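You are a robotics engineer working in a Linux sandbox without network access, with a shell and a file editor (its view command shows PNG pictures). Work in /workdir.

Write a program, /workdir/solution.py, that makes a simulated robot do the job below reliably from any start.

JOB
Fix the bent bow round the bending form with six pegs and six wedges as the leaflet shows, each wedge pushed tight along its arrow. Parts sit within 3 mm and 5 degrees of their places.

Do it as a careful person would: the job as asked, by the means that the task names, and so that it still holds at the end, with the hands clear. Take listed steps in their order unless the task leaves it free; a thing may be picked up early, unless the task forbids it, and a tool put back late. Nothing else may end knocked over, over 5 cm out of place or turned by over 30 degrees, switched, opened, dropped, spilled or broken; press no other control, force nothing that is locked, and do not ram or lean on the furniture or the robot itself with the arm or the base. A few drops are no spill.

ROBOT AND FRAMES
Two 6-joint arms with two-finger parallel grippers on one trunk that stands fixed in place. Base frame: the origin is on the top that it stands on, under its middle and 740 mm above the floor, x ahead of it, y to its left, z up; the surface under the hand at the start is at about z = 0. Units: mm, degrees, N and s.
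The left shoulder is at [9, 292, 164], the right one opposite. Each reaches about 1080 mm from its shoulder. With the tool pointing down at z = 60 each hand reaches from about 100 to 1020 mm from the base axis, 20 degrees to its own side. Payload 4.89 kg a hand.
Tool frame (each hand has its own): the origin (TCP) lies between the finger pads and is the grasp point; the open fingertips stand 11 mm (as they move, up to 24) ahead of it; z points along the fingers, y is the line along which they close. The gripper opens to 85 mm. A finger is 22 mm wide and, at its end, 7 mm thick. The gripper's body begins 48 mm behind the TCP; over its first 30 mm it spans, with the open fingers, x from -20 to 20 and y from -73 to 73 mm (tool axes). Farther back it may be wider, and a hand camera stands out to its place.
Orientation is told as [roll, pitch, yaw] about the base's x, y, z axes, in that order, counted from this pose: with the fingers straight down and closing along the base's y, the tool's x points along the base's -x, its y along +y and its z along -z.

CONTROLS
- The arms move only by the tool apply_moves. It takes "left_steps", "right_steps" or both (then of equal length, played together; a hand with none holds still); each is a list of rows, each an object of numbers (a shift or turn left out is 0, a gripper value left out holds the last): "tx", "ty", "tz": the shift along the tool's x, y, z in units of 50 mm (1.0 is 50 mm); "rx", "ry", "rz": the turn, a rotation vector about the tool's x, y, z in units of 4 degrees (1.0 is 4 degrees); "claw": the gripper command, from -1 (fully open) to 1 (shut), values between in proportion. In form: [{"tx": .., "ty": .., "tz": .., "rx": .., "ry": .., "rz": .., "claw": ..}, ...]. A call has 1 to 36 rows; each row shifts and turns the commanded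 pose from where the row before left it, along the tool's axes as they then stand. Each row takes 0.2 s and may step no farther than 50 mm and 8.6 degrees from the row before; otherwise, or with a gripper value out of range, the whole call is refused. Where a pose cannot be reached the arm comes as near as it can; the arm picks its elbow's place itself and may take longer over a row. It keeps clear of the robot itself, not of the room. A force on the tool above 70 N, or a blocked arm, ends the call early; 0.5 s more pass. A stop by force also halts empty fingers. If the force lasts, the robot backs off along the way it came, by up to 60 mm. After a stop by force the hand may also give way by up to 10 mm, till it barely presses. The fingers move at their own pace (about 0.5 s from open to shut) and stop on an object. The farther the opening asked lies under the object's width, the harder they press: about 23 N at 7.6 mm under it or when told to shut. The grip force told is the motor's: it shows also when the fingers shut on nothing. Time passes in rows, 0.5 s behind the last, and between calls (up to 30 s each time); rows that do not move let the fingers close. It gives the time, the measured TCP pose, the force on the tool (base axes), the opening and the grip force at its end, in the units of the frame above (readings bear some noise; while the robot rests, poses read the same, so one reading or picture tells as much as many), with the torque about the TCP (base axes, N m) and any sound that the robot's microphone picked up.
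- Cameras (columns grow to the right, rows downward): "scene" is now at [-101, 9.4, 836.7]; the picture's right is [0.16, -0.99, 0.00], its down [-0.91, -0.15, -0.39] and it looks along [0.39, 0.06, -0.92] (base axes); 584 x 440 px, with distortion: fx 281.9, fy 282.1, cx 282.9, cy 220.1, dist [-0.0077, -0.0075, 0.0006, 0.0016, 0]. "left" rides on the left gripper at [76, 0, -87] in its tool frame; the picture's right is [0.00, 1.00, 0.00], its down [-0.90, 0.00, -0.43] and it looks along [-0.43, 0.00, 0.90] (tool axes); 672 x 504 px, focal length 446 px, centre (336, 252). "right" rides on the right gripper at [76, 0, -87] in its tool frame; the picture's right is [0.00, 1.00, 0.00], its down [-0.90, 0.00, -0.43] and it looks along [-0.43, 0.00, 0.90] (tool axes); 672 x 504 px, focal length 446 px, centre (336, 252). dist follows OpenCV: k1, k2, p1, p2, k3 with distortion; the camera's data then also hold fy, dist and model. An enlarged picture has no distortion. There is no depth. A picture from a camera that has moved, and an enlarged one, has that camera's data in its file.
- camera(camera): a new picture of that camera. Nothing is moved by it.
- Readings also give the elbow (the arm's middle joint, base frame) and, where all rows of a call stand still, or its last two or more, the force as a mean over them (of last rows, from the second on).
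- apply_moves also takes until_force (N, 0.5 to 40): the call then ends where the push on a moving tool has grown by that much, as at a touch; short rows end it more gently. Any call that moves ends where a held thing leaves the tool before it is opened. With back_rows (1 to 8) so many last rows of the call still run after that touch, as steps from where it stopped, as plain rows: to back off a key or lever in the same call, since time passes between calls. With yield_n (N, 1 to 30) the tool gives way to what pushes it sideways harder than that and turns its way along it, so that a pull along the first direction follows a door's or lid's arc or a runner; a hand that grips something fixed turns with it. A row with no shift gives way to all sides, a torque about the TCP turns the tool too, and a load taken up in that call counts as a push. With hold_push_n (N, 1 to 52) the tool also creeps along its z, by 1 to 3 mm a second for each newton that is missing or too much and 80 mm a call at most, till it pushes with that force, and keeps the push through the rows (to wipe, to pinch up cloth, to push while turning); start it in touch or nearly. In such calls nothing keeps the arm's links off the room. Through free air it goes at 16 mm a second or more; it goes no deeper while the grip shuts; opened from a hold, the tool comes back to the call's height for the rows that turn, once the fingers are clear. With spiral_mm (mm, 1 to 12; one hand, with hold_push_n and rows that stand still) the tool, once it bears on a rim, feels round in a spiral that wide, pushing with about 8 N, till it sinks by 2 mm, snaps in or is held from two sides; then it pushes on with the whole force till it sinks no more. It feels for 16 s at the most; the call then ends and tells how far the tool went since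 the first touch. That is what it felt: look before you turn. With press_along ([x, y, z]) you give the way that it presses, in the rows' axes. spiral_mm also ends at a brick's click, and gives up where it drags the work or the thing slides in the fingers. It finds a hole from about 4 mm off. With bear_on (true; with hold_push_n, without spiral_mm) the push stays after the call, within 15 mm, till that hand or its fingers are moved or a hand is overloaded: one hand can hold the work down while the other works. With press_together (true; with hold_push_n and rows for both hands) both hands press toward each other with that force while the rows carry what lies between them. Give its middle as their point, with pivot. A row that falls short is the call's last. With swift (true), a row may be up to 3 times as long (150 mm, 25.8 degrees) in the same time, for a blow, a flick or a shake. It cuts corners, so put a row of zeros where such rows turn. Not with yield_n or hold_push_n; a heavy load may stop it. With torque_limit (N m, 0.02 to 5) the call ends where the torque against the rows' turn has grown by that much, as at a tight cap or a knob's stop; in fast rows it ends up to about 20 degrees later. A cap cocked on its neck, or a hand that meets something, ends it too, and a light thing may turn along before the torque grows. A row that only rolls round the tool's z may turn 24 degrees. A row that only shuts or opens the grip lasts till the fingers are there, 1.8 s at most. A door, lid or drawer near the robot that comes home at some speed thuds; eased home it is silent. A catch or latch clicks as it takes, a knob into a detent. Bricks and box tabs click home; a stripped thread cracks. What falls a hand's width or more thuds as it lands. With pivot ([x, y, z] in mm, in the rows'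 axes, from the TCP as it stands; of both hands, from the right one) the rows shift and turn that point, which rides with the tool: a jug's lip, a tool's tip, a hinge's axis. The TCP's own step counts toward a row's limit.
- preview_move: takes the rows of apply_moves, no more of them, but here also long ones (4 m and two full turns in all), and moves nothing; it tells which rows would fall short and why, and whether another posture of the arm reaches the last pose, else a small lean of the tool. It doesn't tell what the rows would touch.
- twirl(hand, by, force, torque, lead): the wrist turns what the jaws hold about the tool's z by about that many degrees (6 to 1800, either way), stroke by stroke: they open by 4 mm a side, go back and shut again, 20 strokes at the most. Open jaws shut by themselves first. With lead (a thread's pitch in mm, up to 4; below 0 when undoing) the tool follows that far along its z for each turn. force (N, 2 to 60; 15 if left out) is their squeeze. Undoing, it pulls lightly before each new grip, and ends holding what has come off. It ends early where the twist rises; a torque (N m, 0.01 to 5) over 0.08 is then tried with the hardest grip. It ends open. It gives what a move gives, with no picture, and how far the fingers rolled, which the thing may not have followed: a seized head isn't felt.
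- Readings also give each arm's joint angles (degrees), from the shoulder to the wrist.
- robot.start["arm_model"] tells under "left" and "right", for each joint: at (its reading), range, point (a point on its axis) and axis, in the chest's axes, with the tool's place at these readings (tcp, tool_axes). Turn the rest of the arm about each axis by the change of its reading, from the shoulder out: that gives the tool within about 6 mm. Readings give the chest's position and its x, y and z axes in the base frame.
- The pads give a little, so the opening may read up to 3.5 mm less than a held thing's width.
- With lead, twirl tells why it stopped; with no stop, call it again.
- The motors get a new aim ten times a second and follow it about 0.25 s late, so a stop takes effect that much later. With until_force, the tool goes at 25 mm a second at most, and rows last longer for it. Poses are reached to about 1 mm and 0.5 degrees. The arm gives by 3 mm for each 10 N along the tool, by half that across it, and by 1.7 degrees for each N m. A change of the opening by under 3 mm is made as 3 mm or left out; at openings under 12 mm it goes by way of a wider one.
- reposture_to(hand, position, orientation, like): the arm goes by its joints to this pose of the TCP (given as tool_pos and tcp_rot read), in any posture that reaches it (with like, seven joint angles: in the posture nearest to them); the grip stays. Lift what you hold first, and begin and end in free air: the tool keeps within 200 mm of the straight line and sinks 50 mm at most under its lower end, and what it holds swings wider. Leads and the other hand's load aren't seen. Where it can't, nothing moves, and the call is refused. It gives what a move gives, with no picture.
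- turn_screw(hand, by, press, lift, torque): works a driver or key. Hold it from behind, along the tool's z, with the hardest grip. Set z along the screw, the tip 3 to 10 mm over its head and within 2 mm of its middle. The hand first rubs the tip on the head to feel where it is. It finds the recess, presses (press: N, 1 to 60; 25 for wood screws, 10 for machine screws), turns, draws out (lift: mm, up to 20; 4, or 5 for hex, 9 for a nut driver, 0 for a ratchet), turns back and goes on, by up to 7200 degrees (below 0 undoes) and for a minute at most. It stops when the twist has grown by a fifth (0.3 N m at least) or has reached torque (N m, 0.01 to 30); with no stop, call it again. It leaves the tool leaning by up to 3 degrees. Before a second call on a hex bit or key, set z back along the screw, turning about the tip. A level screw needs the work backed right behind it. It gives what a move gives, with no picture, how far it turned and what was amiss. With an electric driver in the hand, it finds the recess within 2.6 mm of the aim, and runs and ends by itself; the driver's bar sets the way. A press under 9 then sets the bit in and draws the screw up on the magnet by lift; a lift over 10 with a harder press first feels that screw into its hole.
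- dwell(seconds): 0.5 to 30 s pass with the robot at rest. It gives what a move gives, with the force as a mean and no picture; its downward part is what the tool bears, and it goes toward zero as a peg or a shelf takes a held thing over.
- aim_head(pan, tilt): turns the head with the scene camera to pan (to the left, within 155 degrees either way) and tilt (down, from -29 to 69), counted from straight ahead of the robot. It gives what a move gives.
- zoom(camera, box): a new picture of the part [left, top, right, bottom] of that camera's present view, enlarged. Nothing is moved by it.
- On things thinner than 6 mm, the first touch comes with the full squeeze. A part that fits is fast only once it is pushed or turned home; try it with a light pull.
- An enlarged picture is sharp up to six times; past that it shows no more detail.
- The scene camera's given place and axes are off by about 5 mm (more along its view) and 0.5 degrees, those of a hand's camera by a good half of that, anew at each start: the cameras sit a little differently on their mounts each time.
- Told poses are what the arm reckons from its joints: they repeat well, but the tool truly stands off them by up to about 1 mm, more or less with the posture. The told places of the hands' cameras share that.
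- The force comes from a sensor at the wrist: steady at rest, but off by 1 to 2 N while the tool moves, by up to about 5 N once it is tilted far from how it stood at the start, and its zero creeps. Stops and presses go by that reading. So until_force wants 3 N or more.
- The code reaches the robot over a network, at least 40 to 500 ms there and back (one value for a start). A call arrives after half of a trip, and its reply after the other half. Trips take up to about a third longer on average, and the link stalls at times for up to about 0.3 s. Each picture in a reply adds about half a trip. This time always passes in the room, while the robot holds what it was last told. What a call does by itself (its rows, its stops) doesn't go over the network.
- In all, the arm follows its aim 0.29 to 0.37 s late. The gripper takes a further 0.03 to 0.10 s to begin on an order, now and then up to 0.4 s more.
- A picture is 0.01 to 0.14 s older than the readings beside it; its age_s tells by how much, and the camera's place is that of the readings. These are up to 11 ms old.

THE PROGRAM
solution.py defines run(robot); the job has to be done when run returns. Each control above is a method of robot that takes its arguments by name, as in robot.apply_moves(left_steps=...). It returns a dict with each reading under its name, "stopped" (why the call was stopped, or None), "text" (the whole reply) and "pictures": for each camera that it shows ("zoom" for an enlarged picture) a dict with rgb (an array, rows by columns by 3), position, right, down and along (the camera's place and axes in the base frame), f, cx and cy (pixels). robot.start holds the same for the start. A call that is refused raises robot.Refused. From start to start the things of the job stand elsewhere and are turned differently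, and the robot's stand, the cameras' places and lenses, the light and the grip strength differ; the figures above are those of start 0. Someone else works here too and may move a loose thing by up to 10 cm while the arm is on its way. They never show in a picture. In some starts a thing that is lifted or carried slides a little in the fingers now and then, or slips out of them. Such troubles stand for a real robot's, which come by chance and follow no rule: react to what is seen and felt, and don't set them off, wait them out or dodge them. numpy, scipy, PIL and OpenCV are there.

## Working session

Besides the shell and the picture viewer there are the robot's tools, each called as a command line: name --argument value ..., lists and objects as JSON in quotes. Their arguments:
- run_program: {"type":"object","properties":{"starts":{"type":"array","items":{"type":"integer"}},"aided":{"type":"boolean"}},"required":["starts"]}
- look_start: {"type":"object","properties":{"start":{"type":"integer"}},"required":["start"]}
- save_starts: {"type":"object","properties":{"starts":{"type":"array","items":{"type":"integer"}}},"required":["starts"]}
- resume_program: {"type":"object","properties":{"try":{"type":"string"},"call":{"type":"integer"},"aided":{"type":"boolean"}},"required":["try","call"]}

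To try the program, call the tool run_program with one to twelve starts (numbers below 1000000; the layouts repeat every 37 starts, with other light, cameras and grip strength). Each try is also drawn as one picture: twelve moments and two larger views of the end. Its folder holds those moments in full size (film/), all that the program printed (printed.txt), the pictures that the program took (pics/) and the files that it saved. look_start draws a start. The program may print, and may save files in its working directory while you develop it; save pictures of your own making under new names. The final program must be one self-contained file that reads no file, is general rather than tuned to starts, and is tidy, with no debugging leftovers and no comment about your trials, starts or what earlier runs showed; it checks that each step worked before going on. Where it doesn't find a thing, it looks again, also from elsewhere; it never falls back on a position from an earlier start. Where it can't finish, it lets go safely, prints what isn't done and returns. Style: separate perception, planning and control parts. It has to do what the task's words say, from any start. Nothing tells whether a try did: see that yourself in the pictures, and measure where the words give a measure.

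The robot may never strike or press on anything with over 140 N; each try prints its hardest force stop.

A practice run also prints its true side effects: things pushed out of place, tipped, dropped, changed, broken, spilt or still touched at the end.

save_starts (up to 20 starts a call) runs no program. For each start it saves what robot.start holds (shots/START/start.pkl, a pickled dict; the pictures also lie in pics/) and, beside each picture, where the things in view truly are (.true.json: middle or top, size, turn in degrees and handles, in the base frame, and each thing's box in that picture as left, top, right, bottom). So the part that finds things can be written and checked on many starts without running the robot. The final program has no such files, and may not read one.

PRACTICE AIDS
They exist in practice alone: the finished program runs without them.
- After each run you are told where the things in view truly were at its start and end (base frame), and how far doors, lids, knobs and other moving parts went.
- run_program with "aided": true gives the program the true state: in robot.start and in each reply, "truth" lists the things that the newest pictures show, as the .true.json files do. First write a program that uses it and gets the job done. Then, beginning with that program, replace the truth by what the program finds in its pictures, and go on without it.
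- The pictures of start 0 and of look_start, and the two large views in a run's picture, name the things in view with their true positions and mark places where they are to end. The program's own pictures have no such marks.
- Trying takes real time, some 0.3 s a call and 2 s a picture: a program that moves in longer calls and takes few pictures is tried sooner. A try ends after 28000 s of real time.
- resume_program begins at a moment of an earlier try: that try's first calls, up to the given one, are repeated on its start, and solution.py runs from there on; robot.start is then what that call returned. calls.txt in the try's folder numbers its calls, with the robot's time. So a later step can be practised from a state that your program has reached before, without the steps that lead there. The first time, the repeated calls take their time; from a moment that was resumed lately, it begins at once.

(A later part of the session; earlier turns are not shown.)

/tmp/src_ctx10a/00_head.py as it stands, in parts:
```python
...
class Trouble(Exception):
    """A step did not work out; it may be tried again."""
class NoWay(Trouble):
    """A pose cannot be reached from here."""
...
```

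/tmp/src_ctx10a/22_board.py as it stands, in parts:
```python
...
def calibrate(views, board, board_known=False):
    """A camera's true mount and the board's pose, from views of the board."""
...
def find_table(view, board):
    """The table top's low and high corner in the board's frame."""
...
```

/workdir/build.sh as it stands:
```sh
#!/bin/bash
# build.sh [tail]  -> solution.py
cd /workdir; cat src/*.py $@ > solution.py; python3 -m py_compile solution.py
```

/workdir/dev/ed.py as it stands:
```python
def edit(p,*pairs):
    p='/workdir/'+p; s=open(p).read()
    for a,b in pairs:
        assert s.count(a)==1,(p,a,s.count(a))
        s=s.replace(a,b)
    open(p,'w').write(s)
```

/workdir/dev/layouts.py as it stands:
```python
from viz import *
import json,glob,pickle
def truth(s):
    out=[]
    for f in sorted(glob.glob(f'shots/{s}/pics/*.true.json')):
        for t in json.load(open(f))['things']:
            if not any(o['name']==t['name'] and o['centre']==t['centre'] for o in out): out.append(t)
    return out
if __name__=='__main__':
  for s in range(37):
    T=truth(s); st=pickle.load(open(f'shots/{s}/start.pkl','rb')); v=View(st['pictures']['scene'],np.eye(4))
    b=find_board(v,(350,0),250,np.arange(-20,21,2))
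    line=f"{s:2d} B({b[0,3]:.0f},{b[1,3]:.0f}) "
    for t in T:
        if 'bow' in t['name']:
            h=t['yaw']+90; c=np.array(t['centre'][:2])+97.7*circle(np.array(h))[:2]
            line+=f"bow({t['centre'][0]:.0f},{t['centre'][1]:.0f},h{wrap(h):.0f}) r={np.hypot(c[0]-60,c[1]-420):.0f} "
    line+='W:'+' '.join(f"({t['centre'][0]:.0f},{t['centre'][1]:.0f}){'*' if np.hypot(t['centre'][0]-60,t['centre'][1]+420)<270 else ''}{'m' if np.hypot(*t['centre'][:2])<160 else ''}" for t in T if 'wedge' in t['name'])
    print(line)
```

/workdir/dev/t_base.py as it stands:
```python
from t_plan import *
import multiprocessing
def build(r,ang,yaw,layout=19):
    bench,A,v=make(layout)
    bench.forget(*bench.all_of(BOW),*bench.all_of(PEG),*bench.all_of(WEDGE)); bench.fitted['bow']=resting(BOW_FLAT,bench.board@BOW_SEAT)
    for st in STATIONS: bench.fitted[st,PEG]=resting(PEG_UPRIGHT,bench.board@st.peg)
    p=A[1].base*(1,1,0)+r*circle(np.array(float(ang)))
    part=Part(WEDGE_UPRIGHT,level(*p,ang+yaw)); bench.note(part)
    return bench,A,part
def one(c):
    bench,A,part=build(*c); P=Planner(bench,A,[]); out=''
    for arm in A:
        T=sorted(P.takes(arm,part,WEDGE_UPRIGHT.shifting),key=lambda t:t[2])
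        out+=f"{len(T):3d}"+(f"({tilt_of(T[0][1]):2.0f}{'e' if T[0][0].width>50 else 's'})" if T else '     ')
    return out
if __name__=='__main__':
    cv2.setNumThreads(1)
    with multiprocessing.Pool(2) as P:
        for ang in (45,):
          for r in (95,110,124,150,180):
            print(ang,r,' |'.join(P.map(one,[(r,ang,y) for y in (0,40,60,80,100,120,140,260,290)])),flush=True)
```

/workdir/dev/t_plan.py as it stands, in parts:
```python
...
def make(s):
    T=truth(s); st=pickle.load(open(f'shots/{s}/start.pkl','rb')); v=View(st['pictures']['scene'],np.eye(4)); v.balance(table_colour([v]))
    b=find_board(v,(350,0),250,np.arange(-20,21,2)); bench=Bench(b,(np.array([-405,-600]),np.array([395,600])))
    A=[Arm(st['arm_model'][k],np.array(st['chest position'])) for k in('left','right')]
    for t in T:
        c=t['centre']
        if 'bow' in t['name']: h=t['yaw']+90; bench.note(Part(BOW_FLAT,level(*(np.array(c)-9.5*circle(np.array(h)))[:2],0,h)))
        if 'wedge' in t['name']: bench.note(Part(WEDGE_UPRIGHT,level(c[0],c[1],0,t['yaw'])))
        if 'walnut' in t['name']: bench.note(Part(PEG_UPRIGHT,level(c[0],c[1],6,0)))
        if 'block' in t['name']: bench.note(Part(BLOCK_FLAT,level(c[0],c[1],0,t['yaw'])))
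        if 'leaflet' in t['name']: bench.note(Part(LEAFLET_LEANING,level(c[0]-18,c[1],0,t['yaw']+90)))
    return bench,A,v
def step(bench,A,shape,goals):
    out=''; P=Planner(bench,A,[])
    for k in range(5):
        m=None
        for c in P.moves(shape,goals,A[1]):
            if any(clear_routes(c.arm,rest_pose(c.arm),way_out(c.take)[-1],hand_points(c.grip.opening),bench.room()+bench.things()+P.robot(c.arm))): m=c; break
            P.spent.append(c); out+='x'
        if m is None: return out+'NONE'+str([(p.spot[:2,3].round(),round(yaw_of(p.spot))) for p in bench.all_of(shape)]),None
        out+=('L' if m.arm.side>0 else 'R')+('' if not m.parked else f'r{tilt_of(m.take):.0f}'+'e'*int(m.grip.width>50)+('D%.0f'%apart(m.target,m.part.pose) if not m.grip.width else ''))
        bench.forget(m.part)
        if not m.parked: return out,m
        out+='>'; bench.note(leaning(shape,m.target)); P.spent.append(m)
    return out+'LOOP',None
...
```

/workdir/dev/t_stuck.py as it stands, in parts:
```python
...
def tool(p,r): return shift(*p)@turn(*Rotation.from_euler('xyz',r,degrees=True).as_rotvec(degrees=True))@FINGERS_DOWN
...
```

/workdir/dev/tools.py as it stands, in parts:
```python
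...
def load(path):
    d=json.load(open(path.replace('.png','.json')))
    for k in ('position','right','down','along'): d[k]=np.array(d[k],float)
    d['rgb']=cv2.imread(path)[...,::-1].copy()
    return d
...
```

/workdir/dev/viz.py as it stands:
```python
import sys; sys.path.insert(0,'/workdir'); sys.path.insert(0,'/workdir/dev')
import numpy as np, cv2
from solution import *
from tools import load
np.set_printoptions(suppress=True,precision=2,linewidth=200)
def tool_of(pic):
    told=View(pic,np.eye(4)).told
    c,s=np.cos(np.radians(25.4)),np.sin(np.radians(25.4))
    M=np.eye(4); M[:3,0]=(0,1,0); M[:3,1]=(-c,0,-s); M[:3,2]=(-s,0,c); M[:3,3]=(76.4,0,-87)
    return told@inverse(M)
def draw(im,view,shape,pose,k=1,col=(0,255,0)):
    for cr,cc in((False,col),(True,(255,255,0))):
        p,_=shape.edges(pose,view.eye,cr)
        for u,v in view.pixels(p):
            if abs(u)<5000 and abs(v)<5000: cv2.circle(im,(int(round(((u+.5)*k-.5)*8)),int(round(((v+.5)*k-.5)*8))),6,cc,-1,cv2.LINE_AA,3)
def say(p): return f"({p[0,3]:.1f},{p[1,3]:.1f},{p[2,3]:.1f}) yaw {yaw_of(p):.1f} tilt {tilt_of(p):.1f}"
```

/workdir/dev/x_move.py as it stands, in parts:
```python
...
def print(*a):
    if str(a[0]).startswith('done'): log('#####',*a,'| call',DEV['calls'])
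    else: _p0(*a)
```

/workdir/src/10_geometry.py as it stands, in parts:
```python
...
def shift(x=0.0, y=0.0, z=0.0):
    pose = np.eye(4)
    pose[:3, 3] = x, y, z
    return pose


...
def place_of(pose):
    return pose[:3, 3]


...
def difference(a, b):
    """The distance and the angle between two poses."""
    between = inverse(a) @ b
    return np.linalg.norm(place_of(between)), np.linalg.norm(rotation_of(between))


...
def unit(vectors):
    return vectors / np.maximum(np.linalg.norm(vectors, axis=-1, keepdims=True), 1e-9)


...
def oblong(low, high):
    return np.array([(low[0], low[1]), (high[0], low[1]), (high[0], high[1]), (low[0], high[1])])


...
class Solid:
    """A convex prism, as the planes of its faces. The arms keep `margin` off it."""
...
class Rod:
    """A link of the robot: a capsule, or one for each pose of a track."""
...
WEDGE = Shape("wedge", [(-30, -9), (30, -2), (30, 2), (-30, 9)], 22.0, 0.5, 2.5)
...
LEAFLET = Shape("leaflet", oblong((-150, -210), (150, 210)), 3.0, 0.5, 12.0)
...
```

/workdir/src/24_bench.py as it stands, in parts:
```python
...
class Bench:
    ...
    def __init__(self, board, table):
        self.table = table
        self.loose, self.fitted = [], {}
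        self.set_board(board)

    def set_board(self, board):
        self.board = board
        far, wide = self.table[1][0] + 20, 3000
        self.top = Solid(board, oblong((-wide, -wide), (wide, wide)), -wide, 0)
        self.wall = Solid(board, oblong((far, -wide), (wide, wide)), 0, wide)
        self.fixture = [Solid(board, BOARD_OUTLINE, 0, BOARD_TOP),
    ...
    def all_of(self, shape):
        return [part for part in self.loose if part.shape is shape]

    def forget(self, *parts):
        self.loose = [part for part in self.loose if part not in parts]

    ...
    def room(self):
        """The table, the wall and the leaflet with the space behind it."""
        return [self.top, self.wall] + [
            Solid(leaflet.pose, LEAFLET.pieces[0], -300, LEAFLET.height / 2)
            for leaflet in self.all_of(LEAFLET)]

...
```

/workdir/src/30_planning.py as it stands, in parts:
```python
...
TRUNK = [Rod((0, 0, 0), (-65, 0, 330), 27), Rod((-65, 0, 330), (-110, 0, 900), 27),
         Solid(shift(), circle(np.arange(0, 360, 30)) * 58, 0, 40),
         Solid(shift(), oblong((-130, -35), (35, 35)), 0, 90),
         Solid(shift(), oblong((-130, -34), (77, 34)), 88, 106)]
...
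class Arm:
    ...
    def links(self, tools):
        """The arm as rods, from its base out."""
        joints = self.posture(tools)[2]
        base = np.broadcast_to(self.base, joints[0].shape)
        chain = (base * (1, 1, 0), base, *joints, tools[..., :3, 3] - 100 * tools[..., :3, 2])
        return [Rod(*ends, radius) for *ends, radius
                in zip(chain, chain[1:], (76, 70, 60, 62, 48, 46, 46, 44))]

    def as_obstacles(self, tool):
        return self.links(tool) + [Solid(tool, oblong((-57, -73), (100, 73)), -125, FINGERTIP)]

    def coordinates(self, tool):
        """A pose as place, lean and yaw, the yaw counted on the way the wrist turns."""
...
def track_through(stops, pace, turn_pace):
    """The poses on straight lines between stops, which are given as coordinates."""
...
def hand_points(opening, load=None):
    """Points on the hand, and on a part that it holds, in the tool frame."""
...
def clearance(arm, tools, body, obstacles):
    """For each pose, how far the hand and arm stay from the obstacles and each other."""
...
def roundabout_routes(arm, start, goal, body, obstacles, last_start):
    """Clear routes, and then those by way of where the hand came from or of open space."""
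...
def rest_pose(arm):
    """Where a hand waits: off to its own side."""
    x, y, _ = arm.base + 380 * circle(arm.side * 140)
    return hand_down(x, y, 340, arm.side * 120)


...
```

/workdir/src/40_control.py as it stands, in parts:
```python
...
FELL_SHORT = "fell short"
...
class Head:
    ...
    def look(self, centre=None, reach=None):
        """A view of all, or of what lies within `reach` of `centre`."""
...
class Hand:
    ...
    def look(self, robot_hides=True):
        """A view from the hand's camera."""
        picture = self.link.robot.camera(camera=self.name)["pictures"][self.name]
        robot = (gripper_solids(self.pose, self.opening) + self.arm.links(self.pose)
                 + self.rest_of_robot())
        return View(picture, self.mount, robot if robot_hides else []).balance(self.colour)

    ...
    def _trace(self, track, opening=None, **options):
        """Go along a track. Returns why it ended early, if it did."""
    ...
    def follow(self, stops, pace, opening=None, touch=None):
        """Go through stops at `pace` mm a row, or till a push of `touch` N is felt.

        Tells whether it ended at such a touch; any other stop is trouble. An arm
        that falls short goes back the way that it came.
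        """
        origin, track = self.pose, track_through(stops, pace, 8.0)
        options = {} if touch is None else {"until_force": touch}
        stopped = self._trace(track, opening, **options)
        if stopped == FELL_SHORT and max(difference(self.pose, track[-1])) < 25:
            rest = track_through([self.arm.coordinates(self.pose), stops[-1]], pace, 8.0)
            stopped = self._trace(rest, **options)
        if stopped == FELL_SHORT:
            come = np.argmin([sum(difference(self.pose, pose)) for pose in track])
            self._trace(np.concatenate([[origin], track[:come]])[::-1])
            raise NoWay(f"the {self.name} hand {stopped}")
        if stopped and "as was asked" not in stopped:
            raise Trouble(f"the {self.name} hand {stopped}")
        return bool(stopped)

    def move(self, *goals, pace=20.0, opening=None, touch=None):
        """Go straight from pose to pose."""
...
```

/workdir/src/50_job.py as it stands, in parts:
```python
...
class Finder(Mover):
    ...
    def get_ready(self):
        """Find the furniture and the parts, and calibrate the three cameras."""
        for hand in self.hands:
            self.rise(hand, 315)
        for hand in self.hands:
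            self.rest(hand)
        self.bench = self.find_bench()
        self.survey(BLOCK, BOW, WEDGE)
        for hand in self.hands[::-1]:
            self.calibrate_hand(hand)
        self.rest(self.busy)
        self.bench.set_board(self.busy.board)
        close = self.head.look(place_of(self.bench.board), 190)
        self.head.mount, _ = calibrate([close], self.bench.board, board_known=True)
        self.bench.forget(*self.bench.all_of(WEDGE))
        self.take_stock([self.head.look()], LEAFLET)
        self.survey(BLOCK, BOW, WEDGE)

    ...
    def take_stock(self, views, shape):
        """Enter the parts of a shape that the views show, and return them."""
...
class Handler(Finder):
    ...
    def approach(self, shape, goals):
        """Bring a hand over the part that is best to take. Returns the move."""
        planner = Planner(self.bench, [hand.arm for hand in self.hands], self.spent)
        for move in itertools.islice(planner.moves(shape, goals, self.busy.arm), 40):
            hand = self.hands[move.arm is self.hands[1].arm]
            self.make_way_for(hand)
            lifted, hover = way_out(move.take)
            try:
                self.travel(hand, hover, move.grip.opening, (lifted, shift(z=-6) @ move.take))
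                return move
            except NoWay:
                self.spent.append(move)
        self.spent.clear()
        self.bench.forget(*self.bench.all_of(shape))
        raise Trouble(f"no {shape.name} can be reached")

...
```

```bash
cd /workdir && python - <<'E'
import sys; sys.path.insert(0,'/workdir/dev')
from ed import edit
edit('src/24_bench.py',
('''        self.table = table
        self.loose, self.fitted = [], {}
        self.set_board(board)

    def set_board(self, board):
        self.board = board
        far, wide = self.table[1][0] + 20, 3000
''','''        self.loose, self.fitted = [], {}
        self.furnish(board, table)

    def furnish(self, board, table):
        """Take in the board's pose and the table's corners; the wall is at its far edge."""
        self.board, self.table = board, table
        far, wide = table[1][0], 3000
'''))
edit('src/50_job.py',
('''        self.bench.set_board(self.busy.board)
        close = self.head.look(place_of(self.bench.board), 190)
        self.head.mount, _ = calibrate([close], self.bench.board, board_known=True)
        self.bench.forget(*self.bench.all_of(WEDGE))
        self.take_stock([self.head.look()], LEAFLET)
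''','''        board = self.busy.board
        close = self.head.look(place_of(board), 190)
        self.head.mount, _ = calibrate([close], board, board_known=True)
        whole = self.head.look()
        self.bench.furnish(board, find_table(whole, board))
        self.bench.forget(*self.bench.all_of(WEDGE))
        self.take_stock([whole], LEAFLET)
'''),
('''            except NoWay:
                self.spent.append(move)
        self.spent.clear()
''','''            except Trouble as trouble:
                self.spent.append(move)
                if not isinstance(trouble, NoWay):
                    raise
        self.spent.clear()
'''))
edit('src/30_planning.py',
('''        """The arm as rods, from its base out."""
''','''        """The arm as rods, from its base out. The wrist's housings end in caps."""
'''),
('''        return [Rod(*ends, radius) for *ends, radius
                in zip(chain, chain[1:], (76, 70, 60, 62, 48, 46, 46, 44))]
''','''        radii, caps = (76, 70, 60, 62, 48, 48, 48, 48), (0, 0, 0, 0, 0, 25, 25, 25)
        return [Rod(start + cap * unit(start - end), end, radius)
                for start, end, radius, cap in zip(chain, chain[1:], radii, caps)]
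'''))
edit('src/40_control.py',
('''        Tells whether it ended at such a touch; any other stop is trouble. An arm
        that falls short goes back the way that it came.
''','''        Tells whether it ended at such a touch. Any other stop is trouble, and the arm
        then goes back the way that it came.
'''),
('''        if stopped == FELL_SHORT:
            come = np.argmin([sum(difference(self.pose, pose)) for pose in track])
            self._trace(np.concatenate([[origin], track[:come]])[::-1])
            raise NoWay(f"the {self.name} hand {stopped}")
        if stopped and "as was asked" not in stopped:
            raise Trouble(f"the {self.name} hand {stopped}")
''','''        if stopped and "as was asked" not in stopped:
            come = np.argmin([sum(difference(self.pose, pose)) for pose in track])
            self._trace(np.concatenate([[origin], track[:come]])[::-1])
            raise (NoWay if stopped == FELL_SHORT else Trouble)(f"the {self.name} hand {stopped}")
'''))
E
grep -n set_board dev/*.py | cut -c1-120; sed -i 's/np.array(\[-405,-600\]),np.array(\[395,600\])/np.array([-410,-600]),np.array([390,600])/' dev/t_plan.py; ./build.sh; export OMP_NUM_THREADS=1 OPENBLAS_NUM_THREADS=1; timeout 570 python dev/t_plan.py 2>&1 | tee /tmp/plan_new.txt | cut -c1-150
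```

```text
0 R | R R | R R R R xxxRr40>R 13
1 L | R R | R R R R R R 7
2 L | R R | R R R R L Rr0e>R 6
3 R | R R | R R R L Rr0>R 5
4 L | R R | R R R Rr20>L R L 9
5 L | R R | R R R Rr20>R Rr0e>R 14
6 L | R R | R R R R R R 5
7 L | R R | R R R R R R 4
8 R | R R | R R L R Rr20>R 5
9 L | R R | R R R R L Rr20>L 6
10 L | R R | R R R R R L 4
11 L | R R | R R R R L Rr0>R 7
12 L | R R | R R R L 6
13 R | R R | R R R R L 4
14 L | R R | R R R R R R 4
15 L | R R | R R R R R R 4
16 L | R R | R R R R R 7
17 L | R R | R R R R R 5
18 R | R R | R R L L Rr0>R 10
19 R | R R | R L Rr0>R Rr0e>L 14
20 L | R R | R R R R L Rr20>R 7
21 L | R R | R R R R xL 7
22 L | R R | R R R R Lr0D12>Rr0e>R 19
23 R | R R | R R R R Rr20>R Rr20>R 10
24 R | R R | R R R L 7
25 L | R R | R R R xR L Rr20>R 11
26 L | R R | R R R R L L 7
27 L | R R | R R L R Rr0e>L Rr20>L 13
28 R | R R | R R R R L 4
29 L | R R | R R R R 3
30 L | R R | R R R R L L 6
31 R | R R | R R R R L Lr0>R 6
32 L | R R | R R R R R L 5
33 L | R R | R R R R R 4
34 L | R R | R R R xL L L 6
35 L | R R | R R R R R Rr0e>R 10
36 L | R R | R R R Rr0>R Rr20>R 10
```

```bash
cd /workdir && cat > dev/t_first.py <<'E'
from t_stuck import *
from t_plan import make
import os
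res=[]
for s in sorted(map(int,os.listdir('shots'))):
    st=pickle.load(open(f'shots/{s}/start.pkl','rb')); bench,A,v=make(s) if s<37 else make(s%37)
    P=[tool(st[k+'_tool_pos'],st[k+'_tcp_rot']) for k in('left','right')]; start=[p.copy() for p in P]
    for p in P: p[2,3]=max(p[2,3],315+24)
    row=[]
    for i in (0,1):
        obst=TRUNK+A[1-i].as_obstacles(P[1-i])+[Solid(shift(), oblong((350, -2000), (2000, 2000)), 0, 290)]
        r=next(roundabout_routes(A[i],P[i],rest_pose(A[i]),hand_points(85),obst,start[i]),None)
        if r is None: row.append(-999); continue
        tr=np.concatenate([[start[i]],track_through([A[i].coordinates(start[i])]+r,16,6)])
        row.append([round(float(clearance(A[i],tr,hand_points(85),[o]).min())) for o in bench.room()[1:]]); P[i]=rest_pose(A[i])
    res.append((s,row))
print(len(res),sorted(res,key=lambda r:np.min(np.hstack(r[1])))[:8])
E
export OMP_NUM_THREADS=1 OPENBLAS_NUM_THREADS=1; python dev/t_first.py; timeout 400 python dev/t_drop.py 120
```

```text
37 [(34, [[16, 242], [92, 137]]), (14, [[129, 108], [31, 244]]), (33, [[51, 32], [127, 163]]), (16, [[141, 244], [44, 244]]), (1, [[140, 244], [49, 244]]), (9, [[80, 244], [51, 171]]), (11, [[134, 133], [55, 187]]), (10, [[78, 244], [57, 244]])]
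41 WEDGE_UPRIGHT k5 [  94. -308.    0.] rel [-252. -314.] yaw -50 tilt 0 xxxxxxxxxxxxNONE 35s
bad 1 of 120
```

```bash
cd /workdir && export OMP_NUM_THREADS=1 OPENBLAS_NUM_THREADS=1; sed -i 's/if any(clear_routes(c.arm,rest_pose(c.arm),way_out(c.take)\[-1\],hand_points(c.grip.opening),bench.room()+bench.things()+P.robot(c.arm)))/if any(roundabout_routes(c.arm,rest_pose(c.arm),way_out(c.take)[-1],hand_points(c.grip.opening),bench.room()+bench.things()+P.robot(c.arm),rest_pose(c.arm)))/' dev/t_plan.py; python dev/t_drop.py 41 41; cat dev/t_base.py; cat dev/t_rand.py | head -30
```

```text
41 WEDGE_UPRIGHT k5 [  94. -308.    0.] rel [-252. -314.] yaw -50 tilt 0 Rr40>R 9s
41 WEDGE_UPRIGHT k5 [  94. -308.    0.] rel [-252. -314.] yaw -50 tilt 0 Rr40>R 10s
bad 0 of 2
from t_plan import *
def build(r,ang,yaw,layout=19):
    bench,A,v=make(layout)
    bench.forget(*bench.all_of(BOW),*bench.all_of(PEG),*bench.all_of(WEDGE)); bench.fitted['bow']=resting(BOW_FLAT,bench.board@BOW_SEAT)
    for st in STATIONS: bench.fitted[st,PEG]=resting(PEG_UPRIGHT,bench.board@st.peg)
    p=A[1].base*(1,1,0)+r*circle(np.array(float(ang)))
    part=Part(WEDGE_UPRIGHT,level(*p,ang+yaw)); bench.note(part)
    return bench,A,part
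def one(c):
    bench,A,part=build(*c); P=Planner(bench,A,[]); out=''
    for arm in A:
        T=sorted(P.takes(arm,part,WEDGE_UPRIGHT.shifting),key=lambda t:t[2])
        out+=f"{len(T):3d}"+(f"({tilt_of(T[0][1]):2.0f}{'e' if T[0][0].width>50 else 's'})" if T else '     ')
    return out
if __name__=='__main__':
    cv2.setNumThreads(1)
    with multiprocessing.Pool(2) as P:
        for ang in (45,):
          for r in (95,110,124,150,180):
            print(ang,r,' |'.join(P.map(one,[(r,ang,y) for y in (0,40,60,80,100,120,140,260,290)])),flush=True)
from t_plan import *
def pn(p): return [k for k,v in vars(__import__('viz')).items() if v is p][0]
def build(seed):
    rng=np.random.default_rng(seed); bench,A,v=make(int(rng.integers(37)))
    bench.forget(*bench.all_of(BOW),*bench.all_of(PEG)); bench.fitted['bow']=resting(BOW_FLAT,bench.board@BOW_SEAT)
    shape=(PEG,WEDGE)[seed%2]; k=int(rng.integers(6))
    for st in STATIONS[:k if shape is PEG else 6]: bench.fitted[st,PEG]=resting(PEG_UPRIGHT,bench.board@st.peg)
    if shape is WEDGE:
        bench.forget(*bench.all_of(WEDGE))
        for st in STATIONS[:k]: bench.fitted[st,WEDGE]=resting(WEDGE_UPRIGHT,bench.board@st.wedge_at(*st.drawn))
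    posture=PEG_LYING if shape is PEG else [WEDGE_UPRIGHT,WEDGE_ON_SIDE,WEDGE_ON_SIDE,WEDGE_ON_END][rng.integers(4)]
    while True:
        p=carry(bench.board,(rng.uniform(-123,161),rng.uniform(-170,170),0)) if rng.random()<0.5 else np.array([rng.uniform(-40,650),rng.uniform(-520,300),0])
        g=bench.grounded(p); part=Part(posture,level(*g,rng.uniform(0,360)))
        obst=bench.things()+bench.room()[1:]+TRUNK+[a.links(rest_pose(a))[0] for a in A]
        if bench.on_table(p,15) and overlap(part.shape,part.pose,obst)<0.3 and (bench.grounded(carry(part.spot,[(15,0,0),(-15,0,0)]))[:,2]==g[2]).all():
            if g[2]!=54 or rng.random()<0.2: break
    bench.note(part)
    goals=(peg_goals if shape is PEG else wedge_goals)(bench.board,STATIONS[k])
    return bench,A,part,goals,k
def one(seed):
    t=time.time(); bench,A,part,goals,k=build(seed); o,m=step(bench,A,part.shape,goals)
    return f"{seed} {pn(part.posture)} k{k} {part.spot[:3,3].round()} rel {carry(inverse(bench.board),part.centre)[:2].round()} {yaw_of(part.spot):.0f} {o.split('[')[0]} {time.time()-t:.0f}s", m is None,time.time()-t
if __name__=='__main__':
    cv2.setNumThreads(1); seeds=range(int(sys.argv[1])) if len(sys.argv)==2 else list(map(int,sys.argv[1:])); bad=0
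    with multiprocessing.Pool(2) as P:
        for l,f,t in P.imap(one,seeds):
            bad+=f
            if f or t>25 or len(sys.argv)>2: print(l,flush=True)
```

```bash
cd /workdir && grep -l -E "leant|hardest press" runs/*/log.txt; cat dev/x_quiet.py; awk 'length>100' src/*.py; ./build.sh dev/tail.py dev/x_quiet.py
```

```text
runs/050_start7/log.txt
_p0=print
def print(*a):
    if str(a[0]).startswith(('done','NOT')): log('#####',*a,'| call',DEV['calls'])
    else: _p0(*a)
                    and all(overlap(part.shape, pose, beside) < deepest for pose in steps @ part.pose)
```

run_program --starts '[521,526,537,540,530,555,539,543,552,523,545,554]'

```text
start 521: the program ran to its end; ended at 946 s after 436 calls; force stops 0; side effects: none; picture: runs/053_start521/film.png
truly, at the start (base frame, mm): bent oak bow middle [317.0, 449.0, 10.0], turned 100.0 degrees; walnut peg middle [496.0, -205.0, 40.0], turned -91.0 degrees; cherry wedge middle [373.0, -195.0, 11.0], turned -158.0 degrees; walnut peg middle [495.0, -255.0, 40.0], turned -91.0 degrees; cherry wedge middle [168.0, -22.0, 11.0], turned 58.0 degrees; walnut peg middle [495.0, -305.0, 40.0], turned -91.0 degrees; cherry wedge middle [277.0, -228.0, 11.0], turned -28.0 degrees; walnut peg middle [546.0, -206.0, 40.0], turned -91.0 degrees; cherry wedge middle [328.0, -301.0, 11.0], turned 75.0 degrees; walnut peg middle [545.0, -256.0, 40.0], turned -91.0 degrees; cherry wedge middle [246.0, -390.0, 11.0], turned -33.0 degrees; walnut peg middle [545.0, -306.0, 40.0], turned -91.0 degrees; cherry wedge middle [660.0, -295.0, 11.0], turned -8.0 degrees; leaflet middle [640.0, 54.0, 133.0], turned -88.0 degrees; peg block middle [520.0, -255.0, 13.0], turned -91.0 degrees
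truly, at the end (base frame, mm): bent oak bow middle [361.0, 45.0, 40.0], turned -90.0 degrees; walnut peg middle [394.0, 171.0, 39.0], turned -92.0 degrees; cherry wedge middle [391.0, 158.0, 41.0], turned 169.0 degrees; walnut peg middle [476.0, 94.0, 39.0], turned -94.0 degrees; cherry wedge middle [464.0, 3.0, 41.0], turned -117.0 degrees; walnut peg middle [294.0, 178.0, 39.0], turned -95.0 degrees; cherry wedge middle [296.0, 165.0, 41.0], turned -173.0 degrees; walnut peg middle [394.0, -81.0, 39.0], turned -87.0 degrees; cherry wedge middle [464.0, 88.0, 41.0], turned 118.0 degrees; walnut peg middle [476.0, -3.0, 39.0], turned -86.0 degrees; cherry wedge middle [295.0, -74.0, 41.0], turned 173.0 degrees; walnut peg middle [294.0, -88.0, 39.0], turned -74.0 degrees; cherry wedge middle [391.0, -68.0, 41.0], turned -167.0 degrees

start 526: the program ran to its end; ended at 878 s after 448 calls; force stops 0; side effects: none; picture: runs/053_start526/film.png
truly, at the start (base frame, mm): bent oak bow middle [249.0, 259.0, 10.0], turned 85.0 degrees; walnut peg middle [375.0, -290.0, 40.0], turned -80.0 degrees; cherry wedge middle [286.0, -330.0, 11.0], turned -34.0 degrees; walnut peg middle [383.0, -339.0, 40.0], turned -80.0 degrees; cherry wedge middle [463.0, -490.0, 11.0], turned 145.0 degrees; walnut peg middle [391.0, -389.0, 40.0], turned -80.0 degrees; cherry wedge middle [674.0, -349.0, 11.0], turned -90.0 degrees; walnut peg middle [424.0, -282.0, 40.0], turned -80.0 degrees; cherry wedge middle [157.0, -240.0, 11.0], turned -134.0 degrees; walnut peg middle [432.0, -331.0, 40.0], turned -80.0 degrees; cherry wedge middle [232.0, -526.0, 11.0], turned -81.0 degrees; walnut peg middle [441.0, -380.0, 40.0], turned -80.0 degrees; leaflet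 middle [644.0, -52.0, 133.0], turned -91.0 degrees
truly, at the end (base frame, mm): bent oak bow middle [361.0, -55.0, 40.0], turned -90.0 degrees; walnut peg middle [476.0, -6.0, 39.0], turned -91.0 degrees; cherry wedge middle [464.0, -13.0, 41.0], turned 118.0 degrees; walnut peg middle [394.0, 71.0, 39.0], turned -91.0 degrees; cherry wedge middle [296.0, 65.0, 41.0], turned -173.0 degrees; walnut peg middle [476.0, -104.0, 39.0], turned -84.0 degrees; cherry wedge middle [391.0, -168.0, 41.0], turned -168.0 degrees; walnut peg middle [294.0, 78.0, 39.0], turned -105.0 degrees; cherry wedge middle [391.0, 58.0, 41.0], turned 170.0 degrees; walnut peg middle [294.0, -188.0, 39.0], turned -78.0 degrees; cherry wedge middle [295.0, -175.0, 41.0], turned 173.0 degrees; walnut peg middle [394.0, -181.0, 39.0], turned -86.0 degrees; cherry wedge middle [464.0, -98.0, 41.0], turned -117.0 degrees

start 537: the program ran to its end; ended at 932 s after 477 calls; force stops 0; side effects: none; picture: runs/053_start537/film.png
truly, at the start (base frame, mm): bent oak bow middle [339.0, 335.0, 10.0], turned 106.0 degrees; walnut peg middle [318.0, -268.0, 40.0], turned -103.0 degrees; walnut peg middle [307.0, -317.0, 40.0], turned -103.0 degrees; cherry wedge middle [88.0, -208.0, 11.0], turned 54.0 degrees; walnut peg middle [296.0, -366.0, 40.0], turned -103.0 degrees; cherry wedge middle [376.0, -470.0, 11.0], turned -148.0 degrees; walnut peg middle [367.0, -280.0, 40.0], turned -103.0 degrees; walnut peg middle [356.0, -328.0, 40.0], turned -103.0 degrees; cherry wedge middle [86.0, -86.0, 11.0], turned 18.0 degrees; walnut peg middle [344.0, -377.0, 40.0], turned -103.0 degrees; cherry wedge middle [624.0, -319.0, 11.0], turned 43.0 degrees; leaflet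 middle [591.0, -5.0, 133.0], turned -90.0 degrees; peg block middle [331.0, -323.0, 13.0], turned -103.0 degrees
truly, at the end (base frame, mm): bent oak bow middle [311.0, -5.0, 40.0], turned -90.0 degrees; walnut peg middle [426.0, -53.0, 39.0], turned -87.0 degrees; cherry wedge middle [342.0, 108.0, 41.0], turned 168.0 degrees; walnut peg middle [344.0, 121.0, 39.0], turned -94.0 degrees; cherry wedge middle [246.0, 115.0, 41.0], turned -173.0 degrees; walnut peg middle [426.0, 44.0, 39.0], turned -93.0 degrees; cherry wedge middle [414.0, 37.0, 41.0], turned 118.0 degrees; walnut peg middle [344.0, -131.0, 39.0], turned -89.0 degrees; cherry wedge middle [245.0, -124.0, 41.0], turned 173.0 degrees; walnut peg middle [244.0, -138.0, 39.0], turned -75.0 degrees; cherry wedge middle [341.0, -118.0, 41.0], turned -168.0 degrees; walnut peg middle [244.0, 128.0, 39.0], turned -103.0 degrees; cherry wedge middle [414.0, -48.0, 41.0], turned -117.0 degrees

start 540: the program ran to its end; ended at 744 s after 437 calls; force stops 0; side effects: none; picture: runs/053_start540/film.png
truly, at the start (base frame, mm): bent oak bow middle [397.0, 355.0, 10.0], turned 84.0 degrees; walnut peg middle [446.0, -286.0, 40.0], turned -95.0 degrees; cherry wedge middle [638.0, -310.0, 11.0], turned -106.0 degrees; walnut peg middle [442.0, -336.0, 40.0], turned -95.0 degrees; cherry wedge middle [265.0, -286.0, 11.0], turned 105.0 degrees; walnut peg middle [437.0, -385.0, 40.0], turned -95.0 degrees; cherry wedge middle [242.0, -199.0, 11.0], turned -162.0 degrees; walnut peg middle [496.0, -290.0, 40.0], turned -95.0 degrees; cherry wedge middle [492.0, -476.0, 11.0], turned 114.0 degrees; walnut peg middle [492.0, -340.0, 40.0], turned -95.0 degrees; cherry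 wedge middle [158.0, -125.0, 11.0], turned -169.0 degrees; walnut peg middle [487.0, -390.0, 40.0], turned -95.0 degrees; cherry wedge middle [244.0, -435.0, 11.0], turned -56.0 degrees; leaflet middle [624.0, 0.0, 133.0], turned -90.0 degrees; peg block middle [467.0, -338.0, 13.0], turned -95.0 degrees
truly, at the end (base frame, mm): bent oak bow middle [361.0, -5.0, 40.0], turned -90.0 degrees; walnut peg middle [294.0, 128.0, 39.0], turned -98.0 degrees; cherry wedge middle [464.0, -48.0, 41.0], turned -116.0 degrees; walnut peg middle [476.0, 44.0, 39.0], turned -92.0 degrees; cherry wedge middle [464.0, 38.0, 41.0], turned 118.0 degrees; walnut peg middle [394.0, 121.0, 39.0], turned -92.0 degrees; cherry wedge middle [391.0, -118.0, 41.0], turned -168.0 degrees; walnut peg middle [476.0, -53.0, 39.0], turned -84.0 degrees; cherry wedge middle [391.0, 108.0, 41.0], turned 170.0 degrees; walnut peg middle [294.0, -138.0, 39.0], turned -77.0 degrees; cherry wedge middle [296.0, 115.0, 41.0], turned -173.0 degrees; walnut peg middle [394.0, -131.0, 39.0], turned -88.0 degrees; cherry wedge middle [295.0, -124.0, 41.0], turned 173.0 degrees

start 530: the program ran to its end; ended at 952 s after 467 calls; force stops 0; side effects: none; picture: runs/053_start530/film.png
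truly, at the start (base frame, mm): bent oak bow middle [335.0, 451.0, 10.0], turned 155.0 degrees; walnut peg middle [426.0, -202.0, 40.0], turned -111.0 degrees; walnut peg middle [408.0, -248.0, 40.0], turned -111.0 degrees; cherry wedge middle [255.0, -300.0, 11.0], turned -9.0 degrees; walnut peg middle [390.0, -295.0, 40.0], turned -111.0 degrees; cherry wedge middle [260.0, -419.0, 11.0], turned 2.0 degrees; walnut peg middle [472.0, -220.0, 40.0], turned -111.0 degrees; cherry wedge middle [400.0, -388.0, 11.0], turned 137.0 degrees; walnut peg middle [455.0, -266.0, 40.0], turned -111.0 degrees; walnut peg middle [437.0, -313.0, 40.0], turned -111.0 degrees; cherry wedge middle [594.0, -271.0, 11.0], turned 24.0 degrees; leaflet middle [622.0, 16.0, 133.0], turned -89.0 degrees; peg block middle [431.0, -257.0, 13.0], turned -111.0 degrees
truly, at the end (base frame, mm): bent oak bow middle [361.0, 45.0, 40.0], turned -90.0 degrees; walnut peg middle [476.0, -3.0, 39.0], turned -116.0 degrees; cherry wedge middle [391.0, -68.0, 41.0], turned -168.0 degrees; walnut peg middle [394.0, 171.0, 39.0], turned -122.0 degrees; cherry wedge middle [464.0, 3.0, 41.0], turned -118.0 degrees; walnut peg middle [476.0, 94.0, 39.0], turned -121.0 degrees; cherry wedge middle [464.0, 88.0, 41.0], turned 119.0 degrees; walnut peg middle [394.0, -81.0, 39.0], turned -117.0 degrees; cherry wedge middle [296.0, 165.0, 41.0], turned -173.0 degrees; walnut peg middle [294.0, -88.0, 39.0], turned -112.0 degrees; cherry wedge middle [295.0, -74.0, 41.0], turned 173.0 degrees; walnut peg middle [294.0, 178.0, 39.0], turned -134.0 degrees; cherry wedge middle [391.0, 158.0, 41.0], turned 168.0 degrees

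start 555: the program ran to its end; ended at 843 s after 435 calls; force stops 0; side effects: none; picture: runs/053_start555/film.png
truly, at the start (base frame, mm): bent oak bow middle [321.0, 430.0, 10.0], turned 107.0 degrees; walnut peg middle [414.0, -212.0, 40.0], turned -72.0 degrees; cherry wedge middle [35.0, -287.0, 11.0], turned -110.0 degrees; walnut peg middle [429.0, -260.0, 40.0], turned -72.0 degrees; cherry wedge middle [294.0, -237.0, 11.0], turned -19.0 degrees; walnut peg middle [444.0, -307.0, 40.0], turned -72.0 degrees; cherry wedge middle [582.0, -257.0, 11.0], turned -153.0 degrees; walnut peg middle [462.0, -197.0, 40.0], turned -72.0 degrees; cherry wedge middle [583.0, -368.0, 11.0], turned 63.0 degrees; walnut peg middle [477.0, -245.0, 40.0], turned -72.0 degrees; cherry wedge middle [164.0, -78.0, 11.0], turned 24.0 degrees; walnut peg middle [492.0, -292.0, 40.0], turned -72.0 degrees; leaflet middle [622.0, 72.0, 133.0], turned -91.0 degrees; peg block middle [453.0, -252.0, 13.0], turned -72.0 degrees
truly, at the end (base frame, mm): bent oak bow middle [361.0, 45.0, 40.0], turned -90.0 degrees; walnut peg middle [476.0, 94.0, 39.0], turned -64.0 degrees; cherry wedge middle [295.0, -74.0, 41.0], turned 173.0 degrees; walnut peg middle [394.0, 171.0, 39.0], turned -61.0 degrees; cherry wedge middle [464.0, 88.0, 41.0], turned 118.0 degrees; walnut peg middle [476.0, -3.0, 39.0], turned -56.0 degrees; cherry wedge middle [391.0, 158.0, 41.0], turned 169.0 degrees; walnut peg middle [294.0, 178.0, 39.0], turned -71.0 degrees; cherry wedge middle [464.0, 3.0, 41.0], turned -118.0 degrees; walnut peg middle [294.0, -88.0, 39.0], turned -44.0 degrees; cherry wedge middle [296.0, 165.0, 41.0], turned -173.0 degrees; walnut peg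 middle [394.0, -81.0, 39.0], turned -56.0 degrees; cherry wedge middle [391.0, -68.0, 41.0], turned -168.0 degrees

start 539: the program ran to its end; ended at 863 s after 461 calls; force stops 0; side effects: none; picture: runs/053_start539/film.png
truly, at the start (base frame, mm): bent oak bow middle [359.0, 375.0, 10.0], turned 11.0 degrees; walnut peg middle [438.0, -182.0, 40.0], turned -88.0 degrees; cherry wedge middle [90.0, -91.0, 11.0], turned 63.0 degrees; walnut peg middle [440.0, -232.0, 40.0], turned -88.0 degrees; cherry wedge middle [313.0, -384.0, 11.0], turned 57.0 degrees; walnut peg middle [441.0, -282.0, 40.0], turned -88.0 degrees; cherry wedge middle [124.0, -300.0, 11.0], turned 160.0 degrees; walnut peg middle [488.0, -180.0, 40.0], turned -88.0 degrees; cherry wedge middle [448.0, -455.0, 11.0], turned -63.0 degrees; walnut peg middle [490.0, -230.0, 40.0], turned -88.0 degrees; cherry wedge middle [581.0, -335.0, 11.0], turned -80.0 degrees; walnut peg middle [491.0, -280.0, 40.0], turned -88.0 degrees; cherry wedge middle [298.0, -240.0, 11.0], turned -77.0 degrees; leaflet middle [647.0, 17.0, 133.0], turned -91.0 degrees; peg block middle [465.0, -231.0, 13.0], turned -88.0 degrees
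truly, at the end (base frame, mm): bent oak bow middle [361.0, 45.0, 40.0], turned -90.0 degrees; walnut peg middle [394.0, 171.0, 39.0], turned -93.0 degrees; cherry wedge middle [391.0, -68.0, 41.0], turned -168.0 degrees; walnut peg middle [476.0, 94.0, 39.0], turned -94.0 degrees; cherry wedge middle [464.0, 88.0, 41.0], turned 118.0 degrees; walnut peg middle [294.0, 178.0, 39.0], turned -101.0 degrees; cherry wedge middle [295.0, -74.0, 41.0], turned 173.0 degrees; walnut peg middle [394.0, -81.0, 39.0], turned -88.0 degrees; cherry wedge middle [391.0, 158.0, 41.0], turned 168.0 degrees; walnut peg middle [476.0, -3.0, 39.0], turned -87.0 degrees; cherry wedge middle [464.0, 3.0, 41.0], turned -117.0 degrees; walnut peg middle [294.0, -88.0, 39.0], turned -73.0 degrees; cherry wedge middle [296.0, 165.0, 41.0], turned -173.0 degrees

start 543: the program ran to its end; ended at 717 s after 411 calls; force stops 0; side effects: none; picture: runs/053_start543/film.png
truly, at the start (base frame, mm): bent oak bow middle [469.0, 449.0, 10.0], turned 41.0 degrees; walnut peg middle [490.0, -246.0, 40.0], turned -82.0 degrees; cherry wedge middle [386.0, -223.0, 11.0], turned 88.0 degrees; walnut peg middle [497.0, -296.0, 40.0], turned -82.0 degrees; cherry wedge middle [374.0, -409.0, 11.0], turned -2.0 degrees; walnut peg middle [505.0, -345.0, 40.0], turned -82.0 degrees; cherry wedge middle [181.0, -105.0, 11.0], turned 120.0 degrees; walnut peg middle [540.0, -239.0, 40.0], turned -82.0 degrees; cherry wedge middle [262.0, -185.0, 11.0], turned 175.0 degrees; walnut peg middle [547.0, -288.0, 40.0], turned -82.0 degrees; cherry wedge middle [347.0, -334.0, 11.0], turned 10.0 degrees; walnut peg middle [554.0, -338.0, 40.0], turned -82.0 degrees; cherry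 wedge middle [175.0, -212.0, 11.0], turned 41.0 degrees; peg block middle [522.0, -292.0, 13.0], turned -82.0 degrees; leaflet middle [619.0, 55.0, 133.0], turned -89.0 degrees
truly, at the end (base frame, mm): bent oak bow middle [361.0, 45.0, 40.0], turned -90.0 degrees; walnut peg middle [476.0, 94.0, 39.0], turned -93.0 degrees; cherry wedge middle [392.0, 158.0, 41.0], turned 168.0 degrees; walnut peg middle [394.0, 171.0, 39.0], turned -93.0 degrees; cherry wedge middle [295.0, -74.0, 41.0], turned 173.0 degrees; walnut peg middle [476.0, -4.0, 39.0], turned -87.0 degrees; cherry wedge middle [391.0, -68.0, 41.0], turned -169.0 degrees; walnut peg middle [294.0, 178.0, 39.0], turned -94.0 degrees; cherry wedge middle [464.0, 87.0, 41.0], turned 118.0 degrees; walnut peg middle [294.0, -88.0, 39.0], turned -74.0 degrees; cherry wedge middle [296.0, 165.0, 41.0], turned -173.0 degrees; walnut peg middle [394.0, -81.0, 39.0], turned -88.0 degrees; cherry wedge middle [464.0, 3.0, 41.0], turned -119.0 degrees

start 552: the program ran to its end; ended at 846 s after 418 calls; force stops 0; side effects: none; picture: runs/053_start552/film.png
truly, at the start (base frame, mm): bent oak bow middle [407.0, 476.0, 10.0], turned -11.0 degrees; walnut peg middle [329.0, -191.0, 40.0], turned -93.0 degrees; cherry wedge middle [148.0, -185.0, 11.0], turned -67.0 degrees; walnut peg middle [327.0, -241.0, 40.0], turned -93.0 degrees; cherry wedge middle [242.0, -403.0, 11.0], turned -90.0 degrees; walnut peg middle [325.0, -291.0, 40.0], turned -93.0 degrees; cherry wedge middle [41.0, -250.0, 11.0], turned 77.0 degrees; walnut peg middle [379.0, -193.0, 40.0], turned -93.0 degrees; cherry wedge middle [217.0, -141.0, 11.0], turned 97.0 degrees; walnut peg middle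 [377.0, -243.0, 40.0], turned -93.0 degrees; cherry wedge middle [260.0, -157.0, 11.0], turned -88.0 degrees; walnut peg middle [375.0, -293.0, 40.0], turned -93.0 degrees; cherry wedge middle [239.0, -316.0, 11.0], turned -3.0 degrees; leaflet middle [548.0, 68.0, 133.0], turned -90.0 degrees; peg block middle [352.0, -242.0, 13.0], turned -93.0 degrees
truly, at the end (base frame, mm): bent oak bow middle [261.0, 95.0, 40.0], turned -90.0 degrees; walnut peg middle [376.0, 47.0, 39.0], turned -86.0 degrees; cherry wedge middle [196.0, 215.0, 41.0], turned -173.0 degrees; walnut peg middle [294.0, 221.0, 39.0], turned -92.0 degrees; cherry wedge middle [195.0, -24.0, 41.0], turned 173.0 degrees; walnut peg middle [376.0, 144.0, 39.0], turned -92.0 degrees; cherry wedge middle [291.0, -18.0, 41.0], turned -167.0 degrees; walnut peg middle [294.0, -31.0, 39.0], turned -86.0 degrees; cherry wedge middle [291.0, 208.0, 41.0], turned 169.0 degrees; walnut peg middle [194.0, -38.0, 39.0], turned -79.0 degrees; cherry wedge middle [364.0, 138.0, 41.0], turned 118.0 degrees; walnut peg middle [194.0, 228.0, 39.0], turned -105.0 degrees; cherry wedge middle [364.0, 53.0, 41.0], turned -119.0 degrees

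start 523: the program ran to its end; ended at 740 s after 441 calls; force stops 0; side effects: none; picture: runs/053_start523/film.png
truly, at the start (base frame, mm): bent oak bow middle [367.0, 299.0, 10.0], turned -79.0 degrees; walnut peg middle [421.0, -323.0, 40.0], turned -77.0 degrees; walnut peg middle [432.0, -372.0, 40.0], turned -77.0 degrees; cherry wedge middle [578.0, -318.0, 11.0], turned 131.0 degrees; walnut peg middle [442.0, -421.0, 40.0], turned -77.0 degrees; cherry wedge middle [149.0, -242.0, 11.0], turned 65.0 degrees; walnut peg middle [469.0, -312.0, 40.0], turned -77.0 degrees; cherry wedge middle [183.0, -512.0, 11.0], turned -41.0 degrees; walnut peg middle [480.0, -361.0, 40.0], turned -77.0 degrees; cherry wedge middle [565.0, -508.0, 11.0], turned -162.0 degrees; walnut peg middle [491.0, -410.0, 40.0], turned -77.0 degrees; cherry wedge middle [251.0, -259.0, 11.0], turned 155.0 degrees; leaflet middle [639.0, -52.0, 133.0], turned -89.0 degrees; peg block middle [456.0, -366.0, 13.0], turned -77.0 degrees
truly, at the end (base frame, mm): bent oak bow middle [361.0, -55.0, 40.0], turned -90.0 degrees; walnut peg middle [476.0, -6.0, 39.0], turned -93.0 degrees; cherry wedge middle [295.0, -174.0, 41.0], turned 173.0 degrees; walnut peg middle [394.0, 71.0, 39.0], turned -94.0 degrees; cherry wedge middle [392.0, 58.0, 41.0], turned 168.0 degrees; walnut peg middle [476.0, -103.0, 39.0], turned -88.0 degrees; cherry wedge middle [464.0, -12.0, 41.0], turned 118.0 degrees; walnut peg middle [294.0, 78.0, 39.0], turned -94.0 degrees; cherry wedge middle [390.0, -168.0, 41.0], turned -167.0 degrees; walnut peg middle [294.0, -188.0, 39.0], turned -73.0 degrees; cherry wedge middle [464.0, -98.0, 41.0], turned -117.0 degrees; walnut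 peg middle [394.0, -181.0, 39.0], turned -86.0 degrees; cherry wedge middle [296.0, 65.0, 41.0], turned -173.0 degrees

start 545: the program ran to its end; ended at 1073 s after 524 calls; force stops 0; side effects: none; picture: runs/053_start545/film.png
truly, at the start (base frame, mm): bent oak bow middle [261.0, 425.0, 10.0], turned -161.0 degrees; walnut peg middle [315.0, -170.0, 40.0], turned -73.0 degrees; cherry wedge middle [279.0, -355.0, 11.0], turned -36.0 degrees; walnut peg middle [329.0, -218.0, 40.0], turned -73.0 degrees; cherry wedge middle [188.0, -148.0, 11.0], turned 92.0 degrees; walnut peg middle [343.0, -266.0, 40.0], turned -73.0 degrees; cherry wedge middle [497.0, -364.0, 11.0], turned 39.0 degrees; walnut peg middle [362.0, -156.0, 40.0], turned -73.0 degrees; cherry wedge middle [280.0, -96.0, 11.0], turned -178.0 degrees; walnut peg middle [377.0, -203.0, 40.0], turned -73.0 degrees; cherry wedge middle [61.0, -190.0, 11.0], turned 163.0 degrees; walnut peg middle [391.0, -251.0, 40.0], turned -73.0 degrees; cherry wedge middle [551.0, -206.0, 11.0], turned -138.0 degrees; leaflet middle [588.0, 68.0, 133.0], turned -90.0 degrees; peg block middle [353.0, -211.0, 13.0], turned -73.0 degrees
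truly, at the end (base frame, mm): bent oak bow middle [311.0, 95.0, 40.0], turned -90.0 degrees; walnut peg middle [244.0, 228.0, 39.0], turned -74.0 degrees; cherry wedge middle [414.0, 52.0, 41.0], turned -118.0 degrees; walnut peg middle [426.0, 144.0, 39.0], turned -63.0 degrees; cherry wedge middle [414.0, 137.0, 41.0], turned 118.0 degrees; walnut peg middle [344.0, 221.0, 39.0], turned -64.0 degrees; cherry wedge middle [246.0, 215.0, 41.0], turned -173.0 degrees; walnut peg middle [244.0, -38.0, 39.0], turned -46.0 degrees; cherry wedge middle [341.0, -18.0, 41.0], turned -169.0 degrees; walnut peg middle [426.0, 46.0, 39.0], turned -57.0 degrees; cherry wedge middle [342.0, 208.0, 41.0], turned 168.0 degrees; walnut peg middle [344.0, -31.0, 39.0], turned -59.0 degrees; cherry wedge middle [244.0, -25.0, 41.0], turned 173.0 degrees
lay the bow: the bow slipped from the hand

start 554: the program ran to its end; ended at 949 s after 496 calls; force stops 0; side effects: none; picture: runs/053_start554/film.png
truly, at the start (base frame, mm): bent oak bow middle [381.0, 467.0, 10.0], turned -123.0 degrees; walnut peg middle [445.0, -215.0, 40.0], turned -97.0 degrees; cherry wedge middle [88.0, -254.0, 11.0], turned -79.0 degrees; walnut peg middle [439.0, -265.0, 40.0], turned -97.0 degrees; cherry wedge middle [288.0, -291.0, 11.0], turned -54.0 degrees; walnut peg middle [432.0, -314.0, 40.0], turned -97.0 degrees; walnut peg middle [495.0, -221.0, 40.0], turned -97.0 degrees; cherry wedge middle [304.0, -184.0, 11.0], turned 153.0 degrees; walnut peg middle [488.0, -271.0, 40.0], turned -97.0 degrees; cherry wedge middle [157.0, -56.0, 11.0], turned 136.0 degrees; walnut peg middle [482.0, -321.0, 40.0], turned -97.0 degrees; cherry wedge middle [308.0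, -377.0, 11.0], turned 133.0 degrees; leaflet middle [645.0, 79.0, 133.0], turned -88.0 degrees; peg block middle [464.0, -268.0, 13.0], turned -97.0 degrees
truly, at the end (base frame, mm): bent oak bow middle [361.0, 45.0, 40.0], turned -90.0 degrees; walnut peg middle [476.0, -3.0, 39.0], turned -89.0 degrees; cherry wedge middle [464.0, 3.0, 41.0], turned -119.0 degrees; walnut peg middle [394.0, 171.0, 39.0], turned -94.0 degrees; cherry wedge middle [296.0, 165.0, 41.0], turned -173.0 degrees; walnut peg middle [476.0, 94.0, 39.0], turned -94.0 degrees; cherry wedge middle [295.0, -74.0, 41.0], turned 173.0 degrees; walnut peg middle [394.0, -81.0, 39.0], turned -90.0 degrees; cherry wedge middle [464.0, 88.0, 41.0], turned 117.0 degrees; walnut peg middle [294.0, -88.0, 39.0], turned -73.0 degrees; cherry wedge middle [391.0, -68.0, 41.0], turned -168.0 degrees; walnut peg middle [294.0, 178.0, 39.0], turned -105.0 degrees; cherry wedge middle [392.0, 158.0, 41.0], turned 168.0 degrees
drive the right crown wedge: the wedge slipped from the hand
```

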